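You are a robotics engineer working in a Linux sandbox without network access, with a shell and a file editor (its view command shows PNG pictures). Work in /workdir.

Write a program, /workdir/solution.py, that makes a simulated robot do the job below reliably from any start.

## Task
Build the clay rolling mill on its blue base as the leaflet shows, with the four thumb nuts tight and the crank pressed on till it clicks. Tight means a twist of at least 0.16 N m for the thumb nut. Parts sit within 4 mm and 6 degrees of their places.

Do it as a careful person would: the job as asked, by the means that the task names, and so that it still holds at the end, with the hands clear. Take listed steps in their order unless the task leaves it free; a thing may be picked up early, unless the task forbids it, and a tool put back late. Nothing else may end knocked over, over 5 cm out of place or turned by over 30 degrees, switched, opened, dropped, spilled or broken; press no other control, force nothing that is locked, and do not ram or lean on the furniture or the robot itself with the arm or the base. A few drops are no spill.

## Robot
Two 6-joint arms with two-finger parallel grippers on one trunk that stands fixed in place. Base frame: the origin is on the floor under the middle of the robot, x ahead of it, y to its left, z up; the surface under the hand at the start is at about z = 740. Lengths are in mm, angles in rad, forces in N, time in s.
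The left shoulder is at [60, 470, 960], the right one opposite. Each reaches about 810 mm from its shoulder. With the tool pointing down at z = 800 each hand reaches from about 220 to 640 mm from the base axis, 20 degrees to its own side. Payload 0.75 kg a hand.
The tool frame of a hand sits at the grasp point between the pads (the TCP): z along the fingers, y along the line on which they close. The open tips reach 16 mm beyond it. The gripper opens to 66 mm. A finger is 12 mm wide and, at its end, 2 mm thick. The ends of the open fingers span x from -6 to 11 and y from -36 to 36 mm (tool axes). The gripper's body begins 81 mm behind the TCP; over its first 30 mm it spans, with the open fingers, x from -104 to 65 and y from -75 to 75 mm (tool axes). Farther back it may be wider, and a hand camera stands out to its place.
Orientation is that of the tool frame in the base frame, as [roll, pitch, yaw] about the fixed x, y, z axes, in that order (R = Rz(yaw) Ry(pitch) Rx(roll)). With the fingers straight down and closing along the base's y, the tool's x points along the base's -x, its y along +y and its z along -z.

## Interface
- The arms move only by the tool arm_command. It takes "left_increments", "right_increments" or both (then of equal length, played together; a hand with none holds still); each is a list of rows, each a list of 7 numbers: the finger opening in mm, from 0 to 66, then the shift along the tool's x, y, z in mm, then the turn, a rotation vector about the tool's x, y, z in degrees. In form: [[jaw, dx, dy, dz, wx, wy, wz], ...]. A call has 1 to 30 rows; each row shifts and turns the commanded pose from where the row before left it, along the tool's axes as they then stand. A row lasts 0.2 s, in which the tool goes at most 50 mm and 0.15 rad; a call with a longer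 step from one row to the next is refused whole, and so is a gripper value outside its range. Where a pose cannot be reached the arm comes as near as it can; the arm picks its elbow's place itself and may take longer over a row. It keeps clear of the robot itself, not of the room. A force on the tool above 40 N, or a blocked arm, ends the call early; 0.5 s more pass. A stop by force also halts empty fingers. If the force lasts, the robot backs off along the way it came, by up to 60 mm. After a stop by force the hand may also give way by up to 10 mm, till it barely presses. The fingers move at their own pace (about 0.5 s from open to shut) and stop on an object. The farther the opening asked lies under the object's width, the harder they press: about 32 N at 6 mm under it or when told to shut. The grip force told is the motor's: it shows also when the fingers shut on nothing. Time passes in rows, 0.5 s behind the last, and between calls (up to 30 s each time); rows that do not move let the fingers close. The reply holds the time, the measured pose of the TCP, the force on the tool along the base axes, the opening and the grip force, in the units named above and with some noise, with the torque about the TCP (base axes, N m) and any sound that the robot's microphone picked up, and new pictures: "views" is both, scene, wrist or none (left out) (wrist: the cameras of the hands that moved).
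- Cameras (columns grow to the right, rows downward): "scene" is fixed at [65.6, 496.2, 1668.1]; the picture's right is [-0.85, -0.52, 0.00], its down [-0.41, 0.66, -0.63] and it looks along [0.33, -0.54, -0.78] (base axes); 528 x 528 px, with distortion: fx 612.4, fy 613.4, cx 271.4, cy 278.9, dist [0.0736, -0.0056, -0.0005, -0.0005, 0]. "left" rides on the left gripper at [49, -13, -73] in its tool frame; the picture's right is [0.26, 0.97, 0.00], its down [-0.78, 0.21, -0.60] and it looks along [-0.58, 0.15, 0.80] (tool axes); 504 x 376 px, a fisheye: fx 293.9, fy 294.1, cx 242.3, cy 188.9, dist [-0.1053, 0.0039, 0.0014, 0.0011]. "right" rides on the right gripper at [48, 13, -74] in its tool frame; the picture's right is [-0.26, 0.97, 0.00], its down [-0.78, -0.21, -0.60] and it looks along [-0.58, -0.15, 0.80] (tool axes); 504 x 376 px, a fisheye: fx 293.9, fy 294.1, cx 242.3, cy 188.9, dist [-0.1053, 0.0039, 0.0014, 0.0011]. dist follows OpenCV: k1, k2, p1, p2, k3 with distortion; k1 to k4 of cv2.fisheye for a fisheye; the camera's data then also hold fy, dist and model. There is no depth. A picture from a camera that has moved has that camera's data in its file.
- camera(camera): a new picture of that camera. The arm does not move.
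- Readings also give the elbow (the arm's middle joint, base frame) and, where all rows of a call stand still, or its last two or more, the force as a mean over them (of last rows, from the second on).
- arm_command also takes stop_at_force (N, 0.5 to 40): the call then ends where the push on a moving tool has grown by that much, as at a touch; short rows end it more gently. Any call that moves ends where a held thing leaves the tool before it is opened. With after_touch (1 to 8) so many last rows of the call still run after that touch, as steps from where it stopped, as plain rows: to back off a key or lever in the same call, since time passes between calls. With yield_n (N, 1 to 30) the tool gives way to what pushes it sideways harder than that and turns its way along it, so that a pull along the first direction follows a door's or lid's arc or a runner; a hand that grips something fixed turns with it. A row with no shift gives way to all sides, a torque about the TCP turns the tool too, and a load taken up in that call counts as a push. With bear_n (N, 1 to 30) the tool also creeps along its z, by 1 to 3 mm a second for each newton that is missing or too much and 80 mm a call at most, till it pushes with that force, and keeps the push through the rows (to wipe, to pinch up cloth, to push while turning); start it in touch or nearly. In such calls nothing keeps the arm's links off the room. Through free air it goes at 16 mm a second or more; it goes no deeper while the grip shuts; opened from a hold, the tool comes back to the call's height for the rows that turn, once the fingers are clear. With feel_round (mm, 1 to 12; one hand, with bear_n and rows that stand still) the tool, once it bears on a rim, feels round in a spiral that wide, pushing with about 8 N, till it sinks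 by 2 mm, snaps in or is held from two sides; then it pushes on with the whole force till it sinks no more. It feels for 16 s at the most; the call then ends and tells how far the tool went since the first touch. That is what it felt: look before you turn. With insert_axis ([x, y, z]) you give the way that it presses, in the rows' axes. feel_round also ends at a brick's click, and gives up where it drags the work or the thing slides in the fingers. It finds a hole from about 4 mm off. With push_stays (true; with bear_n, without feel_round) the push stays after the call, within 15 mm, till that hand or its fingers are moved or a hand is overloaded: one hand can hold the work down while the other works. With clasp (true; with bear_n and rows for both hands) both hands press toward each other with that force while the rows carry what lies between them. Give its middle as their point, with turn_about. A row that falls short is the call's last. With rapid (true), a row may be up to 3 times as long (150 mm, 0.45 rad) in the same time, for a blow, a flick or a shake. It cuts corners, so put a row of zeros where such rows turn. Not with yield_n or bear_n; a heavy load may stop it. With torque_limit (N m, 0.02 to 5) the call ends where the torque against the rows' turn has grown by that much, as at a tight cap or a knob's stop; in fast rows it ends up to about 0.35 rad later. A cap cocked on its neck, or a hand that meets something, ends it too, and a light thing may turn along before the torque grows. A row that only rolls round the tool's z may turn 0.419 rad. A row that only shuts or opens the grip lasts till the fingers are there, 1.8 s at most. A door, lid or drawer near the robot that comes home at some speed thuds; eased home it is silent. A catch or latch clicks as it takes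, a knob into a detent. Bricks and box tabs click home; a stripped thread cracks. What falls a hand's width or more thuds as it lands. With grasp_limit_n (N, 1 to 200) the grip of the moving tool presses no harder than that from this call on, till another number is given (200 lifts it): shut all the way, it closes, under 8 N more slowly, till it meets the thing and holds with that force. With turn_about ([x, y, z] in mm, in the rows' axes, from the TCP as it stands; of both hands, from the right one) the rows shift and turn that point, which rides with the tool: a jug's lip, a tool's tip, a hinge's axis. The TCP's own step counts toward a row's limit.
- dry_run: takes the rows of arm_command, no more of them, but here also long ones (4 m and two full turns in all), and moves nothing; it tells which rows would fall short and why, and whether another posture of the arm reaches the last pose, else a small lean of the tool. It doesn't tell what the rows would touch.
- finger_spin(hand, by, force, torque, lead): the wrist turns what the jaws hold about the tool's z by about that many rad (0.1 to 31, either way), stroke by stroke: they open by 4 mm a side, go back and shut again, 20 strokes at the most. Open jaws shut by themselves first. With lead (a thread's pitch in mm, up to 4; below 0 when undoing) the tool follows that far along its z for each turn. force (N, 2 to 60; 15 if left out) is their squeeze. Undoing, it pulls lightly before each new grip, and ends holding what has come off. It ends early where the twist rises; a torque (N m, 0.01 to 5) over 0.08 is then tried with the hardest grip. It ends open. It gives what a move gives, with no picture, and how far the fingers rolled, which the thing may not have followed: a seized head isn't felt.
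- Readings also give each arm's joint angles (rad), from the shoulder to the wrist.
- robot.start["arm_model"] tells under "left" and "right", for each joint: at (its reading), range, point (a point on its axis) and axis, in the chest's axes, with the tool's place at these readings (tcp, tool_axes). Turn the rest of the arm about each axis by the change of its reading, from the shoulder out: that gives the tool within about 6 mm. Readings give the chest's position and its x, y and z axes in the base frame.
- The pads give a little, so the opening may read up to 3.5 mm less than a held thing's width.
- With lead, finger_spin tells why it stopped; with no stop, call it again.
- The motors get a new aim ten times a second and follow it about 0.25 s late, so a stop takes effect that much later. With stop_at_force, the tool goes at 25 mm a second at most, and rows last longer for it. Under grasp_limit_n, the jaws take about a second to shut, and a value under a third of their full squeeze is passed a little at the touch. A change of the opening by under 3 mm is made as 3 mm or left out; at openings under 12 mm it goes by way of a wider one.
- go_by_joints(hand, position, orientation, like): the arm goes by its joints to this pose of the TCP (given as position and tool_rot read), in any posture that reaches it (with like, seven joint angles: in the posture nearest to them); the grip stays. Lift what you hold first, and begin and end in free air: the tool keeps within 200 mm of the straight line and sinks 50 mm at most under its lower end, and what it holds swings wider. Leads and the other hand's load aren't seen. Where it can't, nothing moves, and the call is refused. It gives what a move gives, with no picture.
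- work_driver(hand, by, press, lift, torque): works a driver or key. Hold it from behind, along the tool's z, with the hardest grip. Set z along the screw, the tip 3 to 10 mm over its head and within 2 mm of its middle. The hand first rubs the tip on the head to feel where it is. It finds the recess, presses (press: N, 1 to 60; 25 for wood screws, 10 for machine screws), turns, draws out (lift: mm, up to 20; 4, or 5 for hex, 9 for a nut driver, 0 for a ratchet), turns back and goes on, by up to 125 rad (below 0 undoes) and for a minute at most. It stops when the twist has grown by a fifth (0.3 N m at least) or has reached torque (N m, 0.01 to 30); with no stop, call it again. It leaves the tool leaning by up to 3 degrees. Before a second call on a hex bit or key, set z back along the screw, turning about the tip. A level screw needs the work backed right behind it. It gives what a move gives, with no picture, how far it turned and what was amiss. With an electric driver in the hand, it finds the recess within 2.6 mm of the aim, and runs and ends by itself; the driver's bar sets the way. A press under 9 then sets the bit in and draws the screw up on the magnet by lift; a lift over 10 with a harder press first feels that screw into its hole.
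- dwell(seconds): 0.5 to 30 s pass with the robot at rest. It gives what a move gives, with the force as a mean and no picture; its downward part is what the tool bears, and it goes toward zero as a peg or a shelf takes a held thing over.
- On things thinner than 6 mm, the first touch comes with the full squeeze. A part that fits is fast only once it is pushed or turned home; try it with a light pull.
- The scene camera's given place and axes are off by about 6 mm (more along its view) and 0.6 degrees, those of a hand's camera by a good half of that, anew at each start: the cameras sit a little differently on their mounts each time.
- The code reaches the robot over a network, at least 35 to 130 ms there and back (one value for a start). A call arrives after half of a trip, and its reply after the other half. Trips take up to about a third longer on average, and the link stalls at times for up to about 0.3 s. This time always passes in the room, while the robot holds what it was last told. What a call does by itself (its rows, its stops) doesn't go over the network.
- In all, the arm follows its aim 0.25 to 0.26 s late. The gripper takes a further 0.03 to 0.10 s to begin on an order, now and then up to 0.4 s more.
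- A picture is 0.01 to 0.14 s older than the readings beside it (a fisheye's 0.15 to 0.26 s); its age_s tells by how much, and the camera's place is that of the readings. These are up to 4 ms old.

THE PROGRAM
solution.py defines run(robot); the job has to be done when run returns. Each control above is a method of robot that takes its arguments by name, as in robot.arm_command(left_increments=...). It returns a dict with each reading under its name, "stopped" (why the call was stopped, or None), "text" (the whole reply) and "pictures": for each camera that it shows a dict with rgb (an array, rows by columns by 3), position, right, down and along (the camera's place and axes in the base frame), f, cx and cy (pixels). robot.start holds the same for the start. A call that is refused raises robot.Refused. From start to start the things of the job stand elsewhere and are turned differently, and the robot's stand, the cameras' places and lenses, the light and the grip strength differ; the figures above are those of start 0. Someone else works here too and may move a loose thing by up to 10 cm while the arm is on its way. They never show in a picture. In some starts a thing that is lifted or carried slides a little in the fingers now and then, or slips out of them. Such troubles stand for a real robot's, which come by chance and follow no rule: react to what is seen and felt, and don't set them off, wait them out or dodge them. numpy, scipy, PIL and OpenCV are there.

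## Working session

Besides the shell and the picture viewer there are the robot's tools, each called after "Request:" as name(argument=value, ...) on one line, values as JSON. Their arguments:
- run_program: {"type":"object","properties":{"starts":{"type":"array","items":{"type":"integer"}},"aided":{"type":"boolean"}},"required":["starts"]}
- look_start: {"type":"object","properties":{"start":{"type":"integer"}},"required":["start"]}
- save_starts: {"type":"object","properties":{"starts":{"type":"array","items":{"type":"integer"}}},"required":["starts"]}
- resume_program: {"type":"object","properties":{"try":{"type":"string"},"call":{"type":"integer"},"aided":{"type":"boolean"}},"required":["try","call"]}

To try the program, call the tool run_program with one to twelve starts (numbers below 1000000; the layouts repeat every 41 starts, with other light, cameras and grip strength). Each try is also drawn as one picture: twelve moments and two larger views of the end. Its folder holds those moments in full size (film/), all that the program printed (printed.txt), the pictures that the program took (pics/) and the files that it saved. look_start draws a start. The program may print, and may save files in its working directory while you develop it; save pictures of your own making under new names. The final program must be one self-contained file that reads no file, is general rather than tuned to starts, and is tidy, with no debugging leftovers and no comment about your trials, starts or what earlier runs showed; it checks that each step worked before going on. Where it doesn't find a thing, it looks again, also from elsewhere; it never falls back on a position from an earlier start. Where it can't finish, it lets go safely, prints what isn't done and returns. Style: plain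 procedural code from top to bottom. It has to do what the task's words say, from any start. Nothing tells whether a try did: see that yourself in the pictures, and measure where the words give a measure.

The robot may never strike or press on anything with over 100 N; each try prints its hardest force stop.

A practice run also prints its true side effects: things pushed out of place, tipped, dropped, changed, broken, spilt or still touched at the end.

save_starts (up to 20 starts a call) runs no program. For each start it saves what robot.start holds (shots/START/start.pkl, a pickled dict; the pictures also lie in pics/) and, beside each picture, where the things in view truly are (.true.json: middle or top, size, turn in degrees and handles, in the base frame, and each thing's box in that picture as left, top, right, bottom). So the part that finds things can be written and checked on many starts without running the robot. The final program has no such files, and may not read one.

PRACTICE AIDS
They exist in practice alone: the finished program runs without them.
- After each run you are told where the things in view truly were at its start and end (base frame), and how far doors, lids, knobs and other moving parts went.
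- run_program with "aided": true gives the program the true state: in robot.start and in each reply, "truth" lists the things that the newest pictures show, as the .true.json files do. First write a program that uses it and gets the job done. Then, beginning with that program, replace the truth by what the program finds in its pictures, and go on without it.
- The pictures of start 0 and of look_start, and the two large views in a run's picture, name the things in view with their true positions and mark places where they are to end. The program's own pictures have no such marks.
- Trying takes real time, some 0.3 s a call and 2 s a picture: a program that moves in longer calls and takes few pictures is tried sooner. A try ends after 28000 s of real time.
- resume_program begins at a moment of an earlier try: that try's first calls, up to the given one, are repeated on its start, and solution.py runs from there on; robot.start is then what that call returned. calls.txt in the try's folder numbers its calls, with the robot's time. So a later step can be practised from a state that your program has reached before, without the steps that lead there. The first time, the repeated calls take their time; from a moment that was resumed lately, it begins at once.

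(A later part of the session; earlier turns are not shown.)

```bash
cd /workdir && wc -l dev/src/* && cat dev/mk.sh && cat dev/src/a_geom.py dev/src/b_kin.py dev/src/c_move.py
```

```text
   87 dev/src/a_geom.py
   83 dev/src/b_kin.py
  155 dev/src/c_move.py
  119 dev/src/d_kit.py
  553 dev/src/e_see.py
  277 dev/src/f_plan.py
  139 dev/src/g_order.py
  187 dev/src/h_hands.py
  267 dev/src/i_task.py
 1867 total
#!/bin/bash
# mk.sh [try call [experiment.py]]
cd /workdir/dev; cat src/[a-y]*.py tail.py > ../solution.py
if [ -n "$1" ]; then echo "RESUME=('$1',$2)" >> ../solution.py; else echo "RESUME=None" >> ../solution.py; fi
if [ -n "$3" ]; then cat $3 >> ../solution.py; fi
python3 -m py_compile ../solution.py
"""Builds the clay rolling mill from its kit, in the order of the leaflet."""
from itertools import product
from types import SimpleNamespace as Record

import cv2
import numpy as np

TABLE = 740.0
DEG = np.pi / 180
X, Y, Z = np.eye(3)
DOWN = np.diag([-1.0, 1.0, -1.0])


class Trouble(Exception):
    """A step did not work."""


# ---------------------------------------------------------------- geometry

def norm(v):
    return float(np.linalg.norm(v))


def unit(v):
    return np.asarray(v, float) / (norm(v) + 1e-12)


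def turn(v):
    return cv2.Rodrigues(np.array(v, float))[0]


def turn_vector(R):
    return cv2.Rodrigues(np.array(R, float))[0].ravel()


def frame(R=np.eye(3), p=(0, 0, 0)):
    T = np.eye(4)
    T[:3, :3], T[:3, 3] = R, p
    return T


def shift(p):
    return frame(p=p)


def spin(v, about=(0, 0, 0)):
    R = turn(v)
    return frame(R, about - R @ about)


def inverse(T):
    return frame(T[:3, :3].T, -T[:3, :3].T @ T[:3, 3])


def apply(T, P):
    return np.asarray(P, float) @ T[:3, :3].T + T[:3, 3]


def from_step(v):
    return frame(turn(v[3:]), v[:3])


def to_step(T):
    """Shift and turn vector of a frame; exact also for very small turns."""
    R = T[:3, :3]
    w = np.array([R[2, 1] - R[1, 2], R[0, 2] - R[2, 0], R[1, 0] - R[0, 1]]) / 2
    return np.r_[T[:3, 3], w if np.trace(R) > 2.9999 else turn_vector(R)]


def apart(A, B):
    """Distance in mm and angle in degrees between two frames."""
    step = to_step(inverse(A) @ B)
    return norm(step[:3]), norm(step[3:]) / DEG


def between(A, B, share):
    return A @ from_step(share * to_step(inverse(A) @ B))


def heading(T):
    return np.arctan2(T[1, 0], T[0, 0])


def pointing(p, yaw=0.0, lean=0.0, roll=0.0):
    """Tool frame at p whose fingers lean from straight down toward the bearing yaw."""
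    return frame(turn(Z * yaw * DEG) @ turn(-Y * lean * DEG) @ DOWN @ turn(Z * roll * DEG), p)


# ---------------------------------------------------------------- arm kinematics

JOINT_LOW = np.array([-2.6, -1.5, 0.3, -2.9, 0.25, -2.98])
JOINT_HIGH = np.array([2.6, 1.36, 2.8, 2.9, 2.15, 2.98])
# Spread of an arm's own errors: joint zeros, sag under weight, stand, tool, link lengths, and a passing rest.
ARM_SPREAD = np.r_[np.array([1.5, 1.4, 1.5, 3.5, 1.8, 2.8, 0.5, 0.7, 2, 2]) * DEG, [4] * 3, [0.7 * DEG] * 2,
                   [2.5] * 3, [0.7 * DEG] * 2, [2] * 2, [0.5] * 3, [0.15 * DEG] * 3]


def make_arm(start, name):
    model = start["arm_model"][name]
    shoulder, elbow, wrist = (np.array(model["point"][j]) for j in (1, 3, 5))
    arm = Record(name=name, kind=None, grey=np.full(3, 130.0), knows_grey=False, knows_base=False, slopes=None,
                 side=1 if name == "left" else -1, jaw=66.0, held=None, way=np.zeros(6), lead=np.zeros(6),
                 shoulder=shoulder + start["chest position"], errors=np.zeros(len(ARM_SPREAD)),
                 links=np.array([norm(elbow - shoulder), norm(wrist - elbow), norm(model["tcp"] - wrist)]))
    take_readings(arm, start)
    arm.command = arm.faded_at = arm.read
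    return arm


def take_readings(arm, reply):
    roll, pitch, yaw = reply[arm.name + "_tool_rot"]
    arm.read = frame(turn(Z * yaw) @ turn(Y * pitch) @ turn(X * roll), reply[arm.name + "_position"])
    arm.joints = joints_of(arm, arm.read)
    arm.gap = reply[arm.name + "_finger_gap"]


def reach(arm, T):
    """Distance from the shoulder to the wrist."""
    return norm(T[:3, 3] - arm.links[2] * T[:3, 2] - arm.shoulder)


def joints_of(arm, T):
    upper, lower, hand = arm.links
    w = T[:3, 3] - hand * T[:3, 2] - arm.shoulder
    bend = np.arccos(np.clip((w @ w - upper ** 2 - lower ** 2) / (2 * upper * lower), -1, 1))
    tilt = np.arctan2(np.hypot(w[0], w[1]), w[2]) - np.arctan2(lower * np.sin(bend), upper + lower * np.cos(bend))
    waist = np.arctan2(w[1], w[0])
    R = (turn(Z * waist) @ turn(Y * (tilt + bend))).T @ T[:3, :3]
    return np.array([waist, tilt, bend, np.arctan2(R[1, 2], R[0, 2]), np.arccos(np.clip(R[2, 2], -1, 1)),
                     np.arctan2(R[2, 1], -R[2, 0])])


def chain(q, links):
    """Joint axes, points on them, and the tool frame, all from the shoulder."""
    R, p, axes, points = np.eye(3), np.zeros(3), [], []
    for axis, angle, length in zip((Z, Y, Y, Z, Y, Z), q, (0, links[0], links[1], 0, 0, links[2])):
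        axes.append(R @ axis)
        points.append(p)
        R = R @ turn(axis * angle)
        p = p + R[:, 2] * length
    return np.array(axes), np.array(points), frame(R, p)


def pose_of(arm, q):
    """The tool's pose as the motors reckon it."""
    return shift(arm.shoulder) @ chain(q, arm.links)[2]


def true_pose(arm, q=None, errors=None):
    """The tool's pose with the errors that the pictures have shown so far."""
    q = arm.joints if q is None else q
    e = arm.errors if errors is None else errors
    axes, points, T = chain(q, arm.links)
    masses = np.array([points[2] / 2, (points[2] + points[4]) / 2, T[:3, 3] - 110 * T[:3, 2]])
    angles = q + e[:6]
    for k, (j, first) in enumerate(((1, 0), (2, 1), (3, 2), (4, 2))):
        lever = np.array([0.008, 0.007, 0.009])[first:] @ (masses[first:] - points[j])
        angles[j] += e[6 + k] * (lever[0] * axes[j, 1] - lever[1] * axes[j, 0])
    T = chain(angles, arm.links + np.r_[e[20:22], 0])[2]
    return frame(turn([e[13], e[14], 0]), arm.shoulder + e[10:13]) @ T @ from_step(np.r_[e[15:20], 0] + e[22:])


def joints_for(arm, T):
    """The joint readings at which the tool truly stands at T."""
    goal = T
    for _ in range(5):
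        q = joints_of(arm, goal)
        goal = pose_of(arm, q) @ inverse(true_pose(arm, q)) @ T
    return joints_of(arm, goal)


# ---------------------------------------------------------------- moving the soft arms

# Friction lets a joint trail its aim by PLAY; weight pulls it off by about DROOP.
PLAY = np.array([0.14, 1.3, 0.3, 0.22, 0.25, 0.22]) * DEG
DROOP = np.array([0, -0.55, 0.2, 0, -0.15, 0]) * DEG
STIFFNESS = np.array([2850, 4100, 5000, 1260, 3300, 200]) / DEG  # N mm per rad


def rows_for(arm, aims):
    rows = []
    for q in aims:
        T = pose_of(arm, q)
        step = to_step(inverse(arm.command) @ T)
        pieces = int(max(norm(step[:3]) / 48, norm(step[3:]) / 0.145)) + 1
        for k in range(pieces):
            part = between(arm.command, T, 1 / (pieces - k))
            step = to_step(inverse(arm.command) @ part)
            rows.append([float(v) for v in np.r_[arm.jaw, step[:3], step[3:] / DEG]])
            arm.command = part
    return rows


def note_reply(job, reply):
    for arm in job.arms:
        take_readings(arm, reply)
    job.reply = reply
    job.clicked |= any(sound in str(reply.get("heard")) for sound in ("snap", "click"))


def near_width(arm, width):
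    return -4.5 < arm.gap - width < 2.5


def send(job, moves, **options):
    """Sends rows for one arm or both. Tells whether they ran to their end."""
    note_reply(job, job.robot.arm_command(**{arm.name + "_increments": rows for arm, rows in moves}, **options))
    for arm, _ in moves:
        if job.reply["stopped"]:
            arm.command = arm.read
        if arm.held is not None and arm.jaw == 0 and arm.gap < arm.width - 4.5:
            thing = arm.held
            forget(job, thing)
            arm.held = None
            raise Trouble(f"the {thing.kind.name} slipped out of the fingers")
    return not job.reply["stopped"]


def play(job, moves, **options):
    """Plays joint aims for one arm or both. Tells whether they ran to their end."""
    moves = [(arm, rows_for(arm, aims)) for arm, aims in moves]
    count = max(len(rows) for _, rows in moves)
    for arm, rows in moves:
        rows += [[arm.jaw, 0, 0, 0, 0, 0, 0]] * (count - len(rows))
    return all(send(job, [(arm, rows[k:k + 30]) for arm, rows in moves], **options) for k in range(0, count, 30))


def aims_along(arm, path):
    """Aims that lead each joint by its friction, so that the arm itself keeps to the path."""
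    aims, last = [], arm.joints
    for q in path:
        arm.way = np.where(np.abs(q - last) > 0.02 * DEG, np.sign(q - last), arm.way)
        aims.append(q + DROOP + arm.lead + PLAY * arm.way)
        last = q
    return aims


def paced(arm, path, pace):
    """Takes points from a joint path, pace mm apart, with a soft start and end."""
    path = np.array([arm.joints, *path])
    poses = [pose_of(arm, q) for q in path]
    steps = [apart(a, b) for a, b in zip(poses, poses[1:])]
    way = np.r_[0, np.cumsum([max(mm / pace, degrees / min(7.5, pace / 3), 1e-6) for mm, degrees in steps])]
    count = int(way[-1]) + (3 if way[-1] > 1.5 else 1)
    speed = np.minimum(np.minimum(np.arange(count), np.arange(count)[::-1]) * 0.35 + 0.35, 1)
    marks = np.cumsum(speed) / speed.sum() * way[-1]
    return np.array([np.interp(marks, way, path[:, j]) for j in range(6)]).T


def straight(arm, A, B):
    count = int(max(apart(A, B)[0] / 12, apart(A, B)[1] / 4)) + 1
    return [joints_for(arm, between(A, B, (k + 1) / count)) for k in range(count)]


def follow(job, arm, path, pace=35.0, free=True, **options):
    """Moves along a joint path. In free air, what the joints fall short by is added to their later aims."""
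    ended = play(job, [(arm, aims_along(arm, paced(arm, path, pace)))], **options)
    if ended and free:
        arm.lead = np.clip(arm.lead + 0.6 * np.clip(path[-1] - arm.joints, -0.8 * DEG, 0.8 * DEG), -DEG, DEG)
    return ended


def glide(job, arm, T, pace=15.0, **options):
    """Moves the tool on a straight line to its true pose T."""
    return follow(job, arm, straight(arm, true_pose(arm), T), pace, **options)


def rest(job, arm, **options):
    return play(job, [(arm, [joints_of(arm, arm.command)])], **options)


def grip(job, arm, opening, **options):
    arm.jaw = float(np.clip(opening, 0, 66))
    rest(job, arm, **options)


def roll(job, arm, to, step=0.4, **options):
    """Turns the last joint alone, to this angle. Tells whether it got there."""
    angle = to - joints_of(arm, arm.command)[5]
    count = int(abs(angle) / step) + 1
    arm.command = arm.command @ spin(Z * angle)
    return send(job, [(arm, [[arm.jaw, 0, 0, 0, 0, 0, float(angle / count / DEG)]] * count)], **options)


def correction(arm, T, point, slack):
    """The joint step that best brings the tool to T, judged at a point of the tool."""
    now = true_pose(arm)
    axes, points, _ = chain(arm.joints, arm.links)
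    at = apply(now, point)
    J = np.c_[np.cross(axes, at - arm.shoulder - points), axes].T
    miss = np.r_[apply(T, point) - at, turn_vector(T[:3, :3] @ now[:3, :3].T)]
    weight = 1 / np.r_[slack, [0.5 * DEG] * 3]
    A = J * weight[:, None]
    ease = np.array([2, 0.2, 0.4, 0.15, 0.15, 0.5]) * DEG
    return np.linalg.solve(A.T @ A + np.diag(ease ** -2), A.T @ (weight * miss)), miss


def nudge(job, arm, step, stuck=0):
    """Moves the joints by a small step. One that turns round, or that is stuck, has its friction to overcome first."""
    active = np.abs(step) > np.array([0.03, 0.12, 0.07, 0.12, 0.12, 0.15]) * DEG
    way = np.where(active, np.sign(step), arm.way)
    friction = PLAY * np.where(way != arm.way, [1, 1.7, 1, 1, 1, 1], stuck * np.array([0, 0.2, 0, 0, 0, 0]))
    arm.way = way
    return play(job, [(arm, [joints_of(arm, arm.command) + active * (0.9 * step + way * friction)])])


def settle(job, arm, T, within=0.6, point=(0, 0, 0), slack=(0.4, 0.4, 1.0), tries=8):
    """Corrects the aim from the readings till the tool stands at T in free air. Tells by how much it is still off."""
    stuck = 0
    for left in range(tries, -1, -1):
        step, miss = correction(arm, T, point, slack)
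        near = norm(miss[:3] / slack) * min(slack) < within and norm(miss[3:]) < (0.5 + 0.5 * within) * DEG
        before = arm.joints
        if near or left == 0 or not nudge(job, arm, step, stuck):
            return norm(miss[:3])
        stuck = np.sign(step) * (arm.joints - before) < 0.1 * DEG


def push(job, arm, T, point, force):
    """Aims beyond T, for each joint by as much as it gives way when that point of the tool bears this force."""
    q = joints_for(arm, T)
    axes, points, tool = chain(q, arm.links)
    give = np.cross(axes, apply(tool, point) - points) @ force / STIFFNESS
    arm.way = np.sign(give)
    return play(job, [(arm, [q + DROOP + arm.lead + give + PLAY * arm.way * [1, 0, 0, 1, 1, 1]] * 2)])
```

```bash
cd /workdir && cat dev/src/d_kit.py dev/src/e_see.py
```

```text
# ---------------------------------------------------------------- the kit's shapes

def box(x, y, z, colour=None):
    low, high = np.array([x, y, z], float).T
    return Record(form="box", a=low, b=high, colour=colour)


def rod(a, b, r, colour=None):
    return Record(form="rod", a=np.array(a, float), b=np.array(b, float), r=r, colour=colour)


def across(n):
    u = unit(np.cross(n, X if abs(n[0]) < 0.8 else Y))
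    return u, np.cross(n, u)


def line(a, b, gap=3.0):
    """Points on an edge, each with the edge's direction."""
    a, b = np.array(a, float), np.array(b, float)
    count = max(2, round(norm(b - a) / gap))
    return np.c_[a + (np.arange(count)[:, None] + 0.5) / count * (b - a), np.tile(unit(b - a), (count, 1))]


def ring(centre, n, r, gap=3.0):
    u, v = across(n)
    angle = np.linspace(0, 2 * np.pi, max(12, int(6.3 * r / gap)), endpoint=False)[:, None]
    return np.c_[centre + r * (np.cos(angle) * u + np.sin(angle) * v), np.cos(angle) * v - np.sin(angle) * u]


def edges_of(solid):
    if solid.form == "rod":
        return np.vstack([ring(end, unit(solid.b - solid.a), solid.r) for end in (solid.a, solid.b)])
    corners = [np.where(high, solid.b, solid.a) for high in product((0, 1), repeat=3)]
    return np.vstack([line(corners[k], corners[k | bit]) for k in range(8) for bit in (1, 2, 4) if not k & bit])


def skin_of(solid, gap=5.0):
    """Points on the faces of a solid."""
    if solid.form == "rod":
        n = unit(solid.b - solid.a)
        rings = [ring(c, n, solid.r, gap) for c in line(solid.a, solid.b, gap)[:, :3]]
        rings += [ring(c, n, 0.7 * solid.r, gap) for c in (solid.a, solid.b)]
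        return np.vstack(rings)[:, :3]
    marks = [line(X * a, X * b, gap)[:, 0] for a, b in zip(solid.a, solid.b)]
    return np.array([p for k in range(3) for p in product(*marks[:k], (solid.a[k], solid.b[k]), *marks[k + 1:])])


def distance(solids, P):
    """Distance of each point from the nearest of the solids; below zero inside."""
    nearest = np.full(len(P), 1e3)
    for s in solids:
        if s.form == "box":
            out = np.maximum(s.a - P, P - s.b)
        else:
            n, Q = unit(s.b - s.a), P - (s.a + s.b) / 2
            out = np.c_[np.abs(Q @ n) - norm(s.b - s.a) / 2, np.linalg.norm(Q - np.outer(Q @ n, n), axis=1) - s.r]
        nearest = np.minimum(nearest, np.linalg.norm(np.maximum(out, 0), axis=1) + np.minimum(out.max(1), 0))
    return nearest


def make_kind(name, count, solids, marks=(), lies=0.0, period=np.pi):
    """marks: edges of holes; lies: height of its origin when at rest; period: turn after which it looks alike."""
    kind = Record(name=name, count=count, solids=solids, lies=lies, period=period)
    kind.rims = [edges_of(s)[:, :3] for s in solids]
    kind.edges = np.vstack([edges_of(s) for s in solids] + list(marks))
    skins = [skin_of(s) for s in solids]
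    kind.skin = np.vstack(skins)
    kind.paint = np.concatenate([[s.colour or ""] * len(p) for s, p in zip(solids, skins)])
    kind.cloud = np.vstack(kind.rims + skins)
    kind.middle = (kind.cloud.min(0) + kind.cloud.max(0)) / 2
    kind.radius = np.linalg.norm(kind.cloud - kind.middle, axis=1).max()
    kind.colour = solids[0].colour
    return kind


PLATE, STUD_TOP, STUD_X, STUD_Y, POCKET_X = 16.0, 126.0, 27.0, 66.2, 45.0
PAIR = (-1, 1)


def make_block(name, height, colour):
    holes = [ring(np.array([s * STUD_X, 0, height]), Z, 4.8, 2) for s in PAIR]
    return make_kind(name, 2, [box((-39, 39), (-10, 10), (0.9, height), colour)], holes)


def make_roller(name, journal, colour):
    solids = [rod((0, -54.5, 0), (0, 54.5, 0), 16, colour), rod((0, 0.6 - journal, 0), (0, 77.4, 0), 4.9)]
    return make_kind(name, 1, solids, lies=22.0, period=np.pi if journal == 78 else 2 * np.pi)


POCKET = [(-10.6, -30.7), (10.6, -30.7), (10.6, 30.7), (-10.6, 30.7)]
BASE = make_kind("base", 1, [box((-75, 75), (-90, 90), (3, PLATE), "blue")] + [
    rod((s * STUD_X, t * STUD_Y, PLATE), (s * STUD_X, t * STUD_Y, STUD_TOP - 3), 3.8) for s in PAIR for t in PAIR], [
    line((s * POCKET_X + a[0], a[1], PLATE), (s * POCKET_X + b[0], b[1], PLATE))
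    for s in PAIR for a, b in zip(POCKET, POCKET[1:] + POCKET)])
BEARING = make_block("bearing block", 30, "black")
SPACER = make_block("spacer", 37, "red")
CAP = make_block("cap", 30, "yellow")
IDLER = make_roller("idle roller", 78, "white")
DRIVER = make_roller("drive roller", 98, "green")
BOARD = make_kind("feed board", 2, [
    box((-26, 26), (-52, 52), (49, 54), "wood"), box((-9.5, 9.5), (-29.5, 29.5), (0, 49), "wood"),
    box((-26, 26), (-52, -44.3), (54, 70), "wood"), box((-26, 26), (44.3, 52), (54, 70), "wood")])
NUT = make_kind("thumb nut", 4, [rod(Z * 6.5, Z * 17.8, 12.5, "yellow"), rod(Z * 0.9, Z * 6.5, 8.3, "yellow")],
                [ring(Z * 17.8, Z, 4, 2)], period=0.1)
CRANK = make_kind("crank", 1, [
    rod((45.5, -24.5, 0), (45.5, -52.5, 0), 10.2, "orange"), rod((0, -0.4, 0), (0, -16, 0), 10.8, "black"),
    box((-9.5, 55), (-23.6, -16.3), (-9.3, 9.3), "black")], [ring(np.zeros(3), Y, 5.5, 2)], lies=11.0, period=2 * np.pi)
KINDS = [BASE, BOARD, DRIVER, IDLER, SPACER, CAP, CRANK, BEARING, NUT]
# The wooden rest is placed from the rollers that lie on it.
REST = make_kind("roller rest", 1, [box((-57, 57), (-36, 36), (0, 6)), box((-55, 55), (-36, -25), (6, 12)),
                                    box((-55, 55), (25, 36), (6, 12))])

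# One finger, from its pad outward, as two convex pieces.
FINGER = [np.array([(9.5, -0.5, 17.5), (-2, -0.5, 17.5), (9.5, 2.5, 17.5), (-28, 6, -56), (-28, 24, -56),
                    (19, 0, -38), (20.5, 26, -38)]),
          np.array([(x, y, z) for y in (3.5, 25.5) for x, z in (
              (19, -36), (24.5, -39.5), (27, -46), (26.5, -53), (23, -75), (-28, -75), (-28, -55))])]


# ---------------------------------------------------------------- pictures

def project(lens, P):
    r = np.hypot(P[:, 0], P[:, 1]) + 1e-9
    angle = np.minimum(np.arctan2(r, P[:, 2]), 1.35)
    bent = angle * np.polyval([*lens["dist"][::-1], 1], angle ** 2) / r
    return np.c_[lens["cx"] + lens["f"] * bent * P[:, 0], lens["cy"] + lens["fy"] * bent * P[:, 1]]


def ray(lens, uv):
    v = (uv - np.array([lens["cx"], lens["cy"]])) / [lens["f"], lens["fy"]]
    angles = np.linspace(0, 1.35, 200)
    angle = np.interp(norm(v), angles * np.polyval([*lens["dist"][::-1], 1], angles ** 2), angles)
    return np.r_[np.sin(angle) * unit(v), np.cos(angle)]


def pixels(image, uv):
    """Values at these pixels; zero outside the picture."""
    u, v = np.round(uv).astype(int).T
    inside = (u >= 0) & (v >= 0) & (u < image.shape[1]) & (v < image.shape[0])
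    return np.where(inside, image[v * inside, u * inside], np.zeros(1, image.dtype))


def fill(image, uv):
    cv2.fillConvexPoly(image, cv2.convexHull(np.round(uv * 4).astype(np.int32)), 1, shift=2)


def grow(mask, by):
    return cv2.dilate(mask.astype(np.uint8), np.ones((2 * by + 1, 2 * by + 1), np.uint8)) > 0


def open_view(picture):
    smooth = cv2.GaussianBlur(picture["rgb"].astype(np.float32), (0, 0), 0.7)
    red, green, blue = np.moveaxis(16 * np.sqrt(smooth + 8), 2, 0)
    v, u = np.mgrid[:smooth.shape[0], :smooth.shape[1]]
    free = (u > 2) & (v > 2) & (u < u.max() - 2) & (v < v.max() - 2)
    free &= np.hypot(u - picture["cx"], v - picture["cy"]) < 262
    tones = np.dstack([(red + green + blue) / 3, 1.3 * (red - green), 1.1 * (blue - (red + green) / 2)])
    return Record(lens=picture, smooth=smooth, tones=tones, free=free)


def hide_fingers(view, arm):
    mask = np.zeros(view.free.shape, np.uint8)
    for side, piece in product(PAIR, FINGER):
        corners = apply(inverse(arm.mount), (piece + Y * arm.gap / 2) * [1, side, 1])
        for k in range(len(corners)):
            for other in corners[:k]:
                fill(mask, project(view.lens, np.vstack([np.linspace(corners[k], other, 4), corners.mean(0)])))
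    view.free &= ~grow(mask, 2)


def sort_colours(view, arm):
    """Masks of the kit's colours, judged against the grey of the table."""
    image = cv2.GaussianBlur(view.smooth, (0, 0), 0.7) + 4
    sample = image[view.free][::5]
    tint = np.log(sample / sample[:, 1:2]) - np.log(arm.grey / arm.grey[1])
    table = sample[(np.abs(tint).max(1) < (0.06 if arm.knows_grey else 0.2)) & (sample[:, 1] > 55)]
    if len(table) > 600:
        arm.grey, arm.knows_grey = np.median(table, 0), True
    red, light, blue = np.moveaxis(np.log(image / arm.grey), 2, 0)
    red, blue = red - light, blue - light
    view.tints = np.dstack([red, blue, light])
    hue, strength = np.arctan2(blue, red) / DEG, np.hypot(red, blue)

    def tinted(low, high, least):
        return (hue > low) & (hue < high) & (strength > least)

    view.colours = {
        "blue": tinted(108, 160, 0.1), "green": tinted(-160, -115, 0.15), "red": tinted(-22, 12, 0.35),
        "orange": tinted(-46, -24, 0.3) | tinted(-65, -24, 0.66), "yellow": tinted(-110, -67, 0.25),
        "wood": tinted(-67, -47, 0.22) & (strength < 0.66), "black": (strength < 0.16) & (light < -0.45),
        "white": (strength < 0.15) & (light > 0.2), "grey": (strength < 0.08) & (light > -0.6) & (light < 0.25)}
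    view.shades = {**view.colours, "white": (strength < 0.22) & (light > -0.35), "black": (strength < 0.2) & (light < -0.2)}


def hidden(solids, eye, P):
    """Which of the points lie behind or in one of the solids."""
    d = P - eye
    d[np.abs(d) < 1e-9] = 1e-9
    result = np.zeros(len(P), bool)
    for s in solids:
        if s.form == "box":
            t0, t1 = (s.a + 0.15 - eye) / d, (s.b - 0.15 - eye) / d
            enter, leave = np.minimum(t0, t1).max(1), np.maximum(t0, t1).min(1)
        else:
            n = unit(s.b - s.a)
            along, speed = (eye - s.a) @ n, d @ n + 1e-9
            off, drift = eye - s.a - along * n, d - speed[:, None] * n
            a, b = (drift ** 2).sum(1) + 1e-9, drift @ off
            root = np.sqrt(np.maximum(b * b - a * (off @ off - (s.r - 0.15) ** 2), 0))
            t0, t1 = (0.15 - along) / speed, (norm(s.b - s.a) - 0.15 - along) / speed
            enter = np.maximum((-b - root) / a, np.minimum(t0, t1))
            leave = np.minimum((-b + root) / a, np.maximum(t0, t1))
        result |= (enter < leave) & (enter < 1) & (leave > 0)
    return result


def in_sight(view, kind, C, P, others):
    """Which points of a thing at C, in the camera's frame, the picture can show."""
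    Q = apply(C, P)
    seen = (Q[:, 2] > 10) & pixels(view.free, project(view.lens, Q))
    seen[seen] = ~hidden(kind.solids, inverse(C)[:3, 3], P[seen])
    for other, back in others:
        seen[seen] = ~hidden(other.solids, back[:3, 3], apply(back, Q[seen]))
    return seen


def outline(kind, eye):
    edges = [kind.edges]
    for s in kind.solids:
        if s.form == "rod":
            n = unit(s.b - s.a)
            out = eye - s.a - n * (n @ (eye - s.a))
            sine = s.r / norm(out)
            for side in PAIR if sine < 0.95 else ():
                flank = s.r * (unit(out) * sine + side * np.cross(n, unit(out)) * np.sqrt(1 - sine ** 2))
                edges.append(line(s.a + flank, s.b + flank))
    return np.vstack(edges)


def silhouette(view, kind, C, colour=None):
    mask = np.zeros(view.free.shape, np.uint8)
    for solid, rim in zip(kind.solids, kind.rims):
        Q = apply(C, rim)
        if colour in (None, solid.colour) and (Q[:, 2] > 5).any():
            fill(mask, project(view.lens, Q[Q[:, 2] > 5]))
    return mask > 0


def edge_points(view, C, edges):
    """Pixels of edge points, the normals there, and how a step of the thing shifts them along these."""
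    P = edges[:, :3]
    uv = project(view.lens, apply(C, P))
    slopes = np.stack([(project(view.lens, apply(C, P + 0.01 * axis)) - uv) / 0.01 for axis in (X, Y, Z)], 2)
    along = np.einsum("nij,nj->ni", slopes, edges[:, 3:])
    normal = along[:, ::-1] * [1, -1] / (np.linalg.norm(along, axis=1)[:, None] + 1e-9)
    J = np.einsum("ni,nij->nj", normal, slopes)
    return uv, normal, np.c_[J, np.cross(P, J)]


def find_edges(view, uv, normal, span):
    """How far along its normal each point's edge lies, and how clear it is."""
    gap = 0.5 if span < 8 else 1.0
    steps = np.arange(-span - 2 * gap, span + 2.01 * gap, gap)
    profile = 0
    for aside in (-1.5, 0, 1.5):
        at = (uv + aside * normal[:, ::-1] * [1, -1])[:, None] + steps[:, None] * normal[:, None]
        profile = profile + cv2.remap(view.tones, at.astype(np.float32), None, cv2.INTER_LINEAR,
                                      borderMode=cv2.BORDER_REPLICATE) / 3
    slope = np.linalg.norm(profile[:, 2:] - profile[:, :-2], axis=2) / (2 * gap)
    before, here, after, steps = slope[:, :-2], slope[:, 1:-1], slope[:, 2:], steps[2:-2]
    score = np.sqrt(here) * (here >= before) * (here >= after) * np.exp(-0.5 * (steps / (0.8 * span)) ** 2)
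    best = np.arange(len(uv)), score.argmax(1)
    a, b, c = before[best], here[best], after[best]
    offset = steps[best[1]] + gap * np.clip(0.5 * (a - c) / np.minimum(a - 2 * b + c, -1e-6), -0.5, 0.5)
    return offset, np.clip((b - 1.2) / 4, 0, 1) * (score[best] > 0)


def find_mount(arm, picture):
    """The hand camera's true place on the gripper, from the edges of the open fingers."""
    given = frame(np.array([picture["right"], picture["down"], picture["along"]]).T, picture["position"])
    given = from_step(to_step(inverse(arm.read) @ given))
    finger = np.vstack([line((-4.18, 0.9, 8), (-23.84, 6.36, -46), 2.5), line((7.9, 0.08, 16.9), (2.6, 0.08, 16.9), 0.9),
                        line((10, 5.06, 10), (16.02, 18.03, -20), 1.7)]) + np.r_[Y * arm.gap / 2, 0, 0, 0]
    edges = np.vstack([finger, finger * [1, -1, 1, 1, -1, 1]])
    view, firmness, best = open_view(picture), np.diag(np.r_[[3.0] * 3, [0.004] * 3] ** -2), (-1, None)
    for guess in [np.zeros(3), *(3 * np.eye(3)), *(-3 * np.eye(3))]:
        step = np.r_[guess, 0, 0, 0]
        for span in (16, 14, 10, 8, 6, 4, 3, 2, 2):
            uv, normal, J = edge_points(view, inverse(given) @ from_step(step), edges)
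            offset, weight = find_edges(view, uv, normal, span)
            weight *= pixels(view.free, uv) / (1 + (4 * offset / span) ** 2)
            step += np.linalg.solve(J.T @ (weight[:, None] * J) + firmness, J.T @ (weight * offset) - firmness @ step)
        if weight.sum() > best[0]:
            best = weight.sum(), step
    return inverse(from_step(best[1])) @ given


# ---------------------------------------------------------------- where things are
#
# One Kalman filter holds the errors of both arms and the poses of all things. A thing's pose is
# kept relative to what carries it: the table, an arm or the base.

ARM_STATE = len(ARM_SPREAD)
GRID = np.array(list(product(np.arange(150, 800, 10), np.arange(-600, 610, 10), [TABLE])))


def slot(job, item):
    if item.kind is None:
        first = ARM_STATE * (item is job.arms[1])
        return slice(first, first + ARM_STATE)
    first = 2 * ARM_STATE + 6 * [t is item for t in job.things].index(True)
< truncated lines 313-339 >
...)


def add_thing(job, kind, T, mm, degrees):
    thing = Record(kind=kind, seen=0, missed=0, seen_at=-1, long_end=0.0, moves=0, number=job.count)
    job.count += 1
    job.things.append(thing)
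    job.doubt = np.pad(job.doubt, (0, 6))
    put_on_table(job, thing, T, mm, degrees)
    return thing


def forget(job, thing):
    if thing.seen:
        job.last_place[thing.kind.name] = spot(thing)
    own = slot(job, thing)
    job.doubt = np.delete(np.delete(job.doubt, own, 0), own, 1)
    job.things = [t for t in job.things if t is not thing]


def adjoint(T):
    R = T[:3, :3]
    return np.block([[R, np.cross(T[:3, 3], R.T).T], [np.zeros((3, 3)), R]])


def sensitivity(job, item):
    """How the filter's state moves an arm's tool or a thing, in its own axes."""
    A = np.zeros((6, len(job.doubt)))
    if item.kind is None:
        if item.slopes is None:
            back = inverse(true_pose(item))
            item.slopes = np.array([to_step(back @ true_pose(item, None, item.errors + 1e-5 * e)) / 1e-5
                                    for e in np.eye(ARM_STATE)]).T
        A[:, slot(job, item)] = item.slopes
        return A
    A[:, slot(job, item)] = np.eye(6)
    return A if item.carrier is None else A + adjoint(inverse(item.pose)) @ sensitivity(job, item.carrier)


def expect(job, arm, thing):
    """A thing's pose in the camera, its sensitivity and its covariance."""
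    T = inverse(true_pose(arm)) @ place_of(thing)
    A = sensitivity(job, thing) - adjoint(inverse(T)) @ sensitivity(job, arm)
    floor = np.diag(np.r_[[0.25] * 3, [0.25 / thing.kind.radius] * 3] ** 2)
    return inverse(arm.mount) @ T, A, A @ job.doubt @ A.T + floor


def best_shift(view, shape, colour, span):
    """The shift in the picture that lays a shape best over a colour's mask, and how well it lies there."""
    x, y, w, h = cv2.boundingRect(shape.astype(np.uint8))
    if w == 0:
        return np.zeros(2), -1.0
    pad = span + 4
    window = np.pad(colour, pad)[y:y + h + 2 * pad, x:x + w + 2 * pad] - 0.4
    window *= np.pad(view.free, pad)[y:y + h + 2 * pad, x:x + w + 2 * pad]
    shape = np.pad(shape[y:y + h, x:x + w], 4)
    stencil = (1.5 * shape - 0.5 * grow(shape, 4)) / shape.sum()
    score = cv2.matchTemplate(window.astype(np.float32), stencil.astype(np.float32), cv2.TM_CCORR)
    _, best, _, at = cv2.minMaxLoc(score - 0.03 * ((np.indices(score.shape) / span - 1) ** 2).sum(0))
    return np.array(at, float) - span, best


def colour_share(view, kind, C, others, shape, masks):
    """The share of a thing's visible faces that has its colour."""
    thin = max(1, len(kind.skin) // 500)
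    P, paint = kind.skin[::thin], kind.paint[::thin]
    uv = project(view.lens, apply(C, P))
    seen = in_sight(view, kind, C, P, others) & (paint != "") & pixels(~grow(~shape, 1), uv)
    hits = sum(pixels(masks[c], uv[seen & (paint == c)]).sum() for c in set(paint[seen]))
    return hits / max(1, seen.sum())


def fit(job, view, arm, thing):
    """Fits a thing's edges to the picture, starting from where it is expected."""
    kind = thing.kind
    C0, A, S = expect(job, arm, thing)
    middle, camera, others = apply(C0, kind.middle), inverse(true_pose(arm) @ arm.mount), []
    for other in job.things:
        C = camera @ place_of(other)
        centre = apply(C, other.kind.middle)
        wide = sum(np.arcsin(min(1, k.radius / norm(c))) for k, c in ((kind, middle), (other.kind, centre)))
        if other is not thing and unit(centre) @ unit(middle) > np.cos(wide):
            others.append((other.kind, inverse(C)))
    step, C, edges = np.zeros(6), C0, None
    for lap in range(20):
        if lap % 3 == 0:
            edges = outline(kind, inverse(C)[:3, 3])
            edges = edges[in_sight(view, kind, C, edges[:, :3], others)]
            if len(edges) < 14:
                return None
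        uv, normal, J = edge_points(view, C, edges)
        if lap == 0:
            unsure = np.percentile(np.sqrt(np.einsum("ni,ij,nj->n", J, S, J)), 85)
            span = np.clip(2 * unsure + 1.5, 2, 14)
        if lap == 0 and unsure > 3 and thing.carrier is None:
            shape = silhouette(view, kind, C, kind.colour)
            offset = normal @ best_shift(view, shape, view.colours[kind.colour], int(min(3 * unsure, 45)))[0]
            weight = np.full(len(uv), 0.05)
        else:
            offset, clear = find_edges(view, uv, normal, span)
            weight = clear / (1 + (3 * offset / span) ** 2) / (0.3 * span) ** 2
        H = J.T @ (weight[:, None] * J)
        evidence = J.T @ (weight * offset) + H @ step
        pull = np.linalg.solve(np.eye(6) + H @ S, evidence)
        moved, step = np.abs(J @ (S @ pull - step)).max(), S @ pull
        C = C0 @ from_step(step)
        if lap > 0 and span == 2 and moved < 0.15:
            break
        if lap > 0 and (moved < 0.08 * span or lap % 4 == 0):
            span = max(0.68 * span, 2)
    shape = silhouette(view, kind, C)
    rim = ~(pixels(shape, uv + 2.5 * normal) & pixels(shape, uv - 2.5 * normal))
    rim = rim if rim.sum() > 8 else np.ones(len(uv), bool)
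    whole = ~hidden(kind.solids, inverse(C)[:3, 3], kind.edges[:, :3])
    return Record(C=C, H=H, slope=evidence - H @ step, others=others, surprise=np.sqrt(step @ pull), shape=shape,
                  range=norm(middle), share=colour_share(view, kind, C, others, shape, view.shades if thing.seen else view.colours),
                  support=np.mean(((np.abs(offset) < 1.3) & (clear > 0.3))[rim]),
                  shown=in_sight(view, kind, C, kind.edges[whole, :3], others).mean())


def absorb(job, arm, thing, result, change):
    """Adds what one fit says to the change that the filter's state still has to make."""
    C, A, S = expect(job, arm, thing)
    gain = job.doubt @ A.T @ np.linalg.inv(np.eye(6) + result.H @ S)
    job.doubt = job.doubt - gain @ result.H @ A @ job.doubt
    job.doubt = (job.doubt + job.doubt.T) / 2
    return change + gain @ (result.slope + result.H @ (to_step(inverse(C) @ result.C) - A @ change))


def commit(job, change):
    for arm in job.arms:
        arm.errors, arm.slopes = arm.errors + change[slot(job, arm)], None
    for thing in job.things:
        thing.pose = thing.pose @ from_step(change[slot(job, thing)])


def fade(job, arm):
    """The passing part of an arm's error is lost as the arm moves on."""
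    mm, degrees = apart(arm.faded_at, arm.read)
    keep, last = 0.85 * np.exp(-(mm + 3 * degrees) / 80), slot(job, arm).stop
    own = slice(last - 6, last)
    arm.errors[-6:] *= keep
    job.doubt[own] *= keep
    job.doubt[:, own] *= keep
    job.doubt[own, own] += (1 - keep ** 2) * np.diag(ARM_SPREAD[-6:] ** 2)
    arm.faded_at, arm.slopes = arm.read, None
    return own, keep


def convincing(result, strict=False):
    if result is None:
        return False
    if strict:
        return result.share > 0.6 and result.support > 0.72 and result.shown > 0.5 and result.surprise < 5
    return result.share > 0.4 and result.support > 0.55 and result.shown > 0.12 and result.surprise < 5.5


def accept(job, view, arm, thing, result):
    commit(job, absorb(job, arm, thing, result, np.zeros(len(job.doubt))))
    view.fits.append((thing, result))
    thing.seen, thing.missed, thing.seen_at = thing.seen + 1, 0, job.looks
    view.known |= grow(result.shape, 2)
    if thing.kind is DRIVER and thing.carrier is None:
        check_long_end(view, thing, result)
        if thing.long_end < 0:
            thing.long_end *= -1
            put_on_table(job, thing, thing.pose @ spin(Z * np.pi), 1, 1)


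def fit_loosely(job, view, arm, thing, mm, degrees):
    """Tries whether a thing has been shifted a little; if it is not found so, nothing changes."""
    before = job.doubt.copy()
    loosen(job, thing, (mm, mm, 0), (0, 0, degrees))
    result = fit(job, view, arm, thing)
    if convincing(result, strict=True):
        return result
    job.doubt = before
    return None


def track(job, view, arm, thing):
    result = fit(job, view, arm, thing)
    in_view = result is not None and result.shown > 0.55 and result.range < 480
    if in_view and not convincing(result) and thing.carrier is None:
        result = fit_loosely(job, view, arm, thing, 6, 8) or result
    if convincing(result):
        accept(job, view, arm, thing, result)
    elif in_view and thing.carrier is None:
        thing.missed += 2 if result.share < 0.25 else 1
        if thing is not job.base and thing.missed >= min(thing.seen, 2 if result.range < 260 else 3):
            forget(job, thing)
    elif result is not None and result.share > 0.4:
        view.known |= grow(result.shape, 2)


def on_plane(view, camera, uv, height):
    direction = camera[:3, :3] @ ray(view.lens, uv)
    return camera[:3, 3] + direction * (height - camera[2, 3]) / min(direction[2], -0.05)


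def in_work_area(job, p):
    return 170 < p[0] < (job.leaflet[0] if abs(p[1] - job.leaflet[1]) < 220 else 740) and abs(p[1]) < 640


def discover(job, view, arm, kind):
    """Looks for things of a kind in those patches of its colour that nothing known explains."""
    camera = true_pose(arm) @ arm.mount
    colour = view.colours[kind.colour] & view.free & ~view.known
    depth = cv2.distanceTransform(cv2.morphologyEx(colour.astype(np.uint8), cv2.MORPH_CLOSE, np.ones((3, 3))),
                                  cv2.DIST_L2, 3)
    core = kind.rims[0].mean(0)
    for _ in range(25):
        _, thick, _, seed = cv2.minMaxLoc(depth)
        if thick < 2.5:
            return
        cv2.circle(depth, seed, int(2 * thick + 8), 0, -1)
        p = on_plane(view, camera, seed, TABLE + kind.lies + core[2])
        scale = view.lens["f"] / norm(p - camera[:3, 3])
        if not in_work_area(job, p) or scale < 0.6 or not 0.1 * kind.radius < thick / scale < kind.radius + 5:
            continue
        best = (0.33, None)
        for yaw in np.arange(0, kind.period, 12 * DEG):
            T = frame(turn(Z * yaw), p) @ shift(-core)
            shape = silhouette(view, kind, inverse(camera) @ T, kind.colour)
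            offset, score = best_shift(view, shape, colour, int(0.6 * kind.radius * scale) + 3)
            if kind is CRANK:
                hub = silhouette(view, kind, inverse(camera) @ T, "black")
                score += best_shift(view, hub, view.colours["black"], 3)[1] - 0.3
            if score > best[0]:
                best = score, shift(on_plane(view, camera, seed + offset, p[2]) - p) @ T
        if best[1] is None:
            continue
        clashing = [t for t in job.things if t.kind is not REST and distance(
            kind.solids, apply(inverse(best[1]) @ place_of(t), t.kind.skin)).min() < -4]
        if any(t.seen_at == job.looks or t.carrier is not None for t in clashing if t.kind.radius > 0.5 * kind.radius):
            continue
        thing = add_thing(job, kind, best[1], 4, 7)
        result = fit(job, view, arm, thing)
        if not convincing(result, strict=True) or not stands_out(view, kind, result.shape):
            forget(job, thing)
            continue
        loosen(job, thing, (25, 25, 0), (0, 0, 6))
        accept(job, view, arm, thing, result)
        depth[view.known] = 0
        for other in clashing:
            if other.carrier is None:
                forget(job, other)


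def stands_out(view, kind, shape):
    """Whether a shape lies on the bare table and its colour ends with it."""
    around = grow(shape, 8) & ~grow(shape, 3) & view.free & ~view.known
    return (view.colours["grey"][around].sum() > 0.4 * around.sum()
            and view.colours[kind.colour][around].sum() < 0.25 * around.sum())


def check_long_end(view, thing, result):
    """Gathers, picture by picture, at which end the drive roller's long journal lies."""
    votes = []
    for end in PAIR:
        tip = Record(edges=np.zeros((0, 6)), solids=[rod(Y * end * 83, Y * end * 96, 4.5)])
        edges = outline(tip, inverse(result.C)[:3, 3])
        if len(edges) == 0 or not in_sight(view, DRIVER, result.C, edges[:, :3] * [1.2, 1, 1.2], result.others).all():
            return
        votes.append(find_edges(view, *edge_points(view, result.C, edges)[:2], 2)[1].mean())
    thing.long_end += votes[0] - votes[1]


def study(job, arm, picture):
    """Brings all that is known up to date with one picture of a hand's camera."""
    fade(job, arm)
    job.looks += 1
    view = open_view(picture)
    view.known, view.fits = np.zeros_like(view.free), []
    hide_fingers(view, arm)
    sort_colours(view, arm)
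    for thing in sorted(job.things, key=lambda t: (t.carrier is not None, t.missed, -t.kind.radius)):
        if thing.kind is not REST:
            track(job, view, arm, thing)
    for kind in KINDS:
        if not (kind is BASE and of_kind(job, BASE)) and (kind is BASE or arm.knows_base):
            discover(job, view, arm, kind)
        arm.knows_base |= any(t.seen_at == job.looks for t in of_kind(job, BASE))
    return view


def of_kind(job, kind):
    return sorted((t for t in job.things if t.kind is kind), key=lambda t: (t.missed - t.seen))


def upright(thing):
    return frame(turn(Z * heading(thing.pose)), [*thing.pose[:2, 3], TABLE + thing.kind.lies])


def study_all(job, replies):
    """Works through the first pictures twice, and after each pass solves for arms and things at once."""
    for trust in (1.0, 0.25):
        job.things, job.doubt, views = [], np.diag(np.tile(trust * ARM_SPREAD, 2) ** 2), []
        for arm, reply in replies:
            take_readings(arm, reply)
            views.append(study(job, arm, reply["pictures"][arm.name]))
        for _ in range(4):
            job.doubt = np.pad(np.diag(np.tile(ARM_SPREAD, 2) ** 2), (0, 6 * len(job.things)))
            change = np.zeros(len(job.doubt))
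            for arm in job.arms:
                arm.errors[-6:] = 0
                change[slot(job, arm)] = -arm.errors
            for thing in job.things:
                put_on_table(job, thing, upright(thing), 60, 20)
            for (arm, reply), view in zip(replies, views):
                take_readings(arm, reply)
                passing, keep = fade(job, arm)
                change[passing] *= keep
                for thing, result in view.fits:
                    if known(job, thing) and apart(expect(job, arm, thing)[0], result.C)[1] < 20:
                        change = absorb(job, arm, thing, result, change)
            commit(job, change)
    for (arm, reply), view in zip(replies, views):
        take_readings(arm, reply)
        map_table(job, arm, view)


def map_table(job, arm, view):
    """Counts for each place on the table how often it was in sight, and how often it was bare."""
    P = apply(inverse(true_pose(arm) @ arm.mount), GRID)
    uv = project(view.lens, P)
    watched = (P[:, 2] > 10) & (np.linalg.norm(P, axis=1) < 480) & pixels(view.free & ~view.known, uv)
    job.watched += watched
    job.bare += watched & pixels(view.colours["grey"], uv)


def known(job, thing):
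    return any(t is thing for t in job.things)
```

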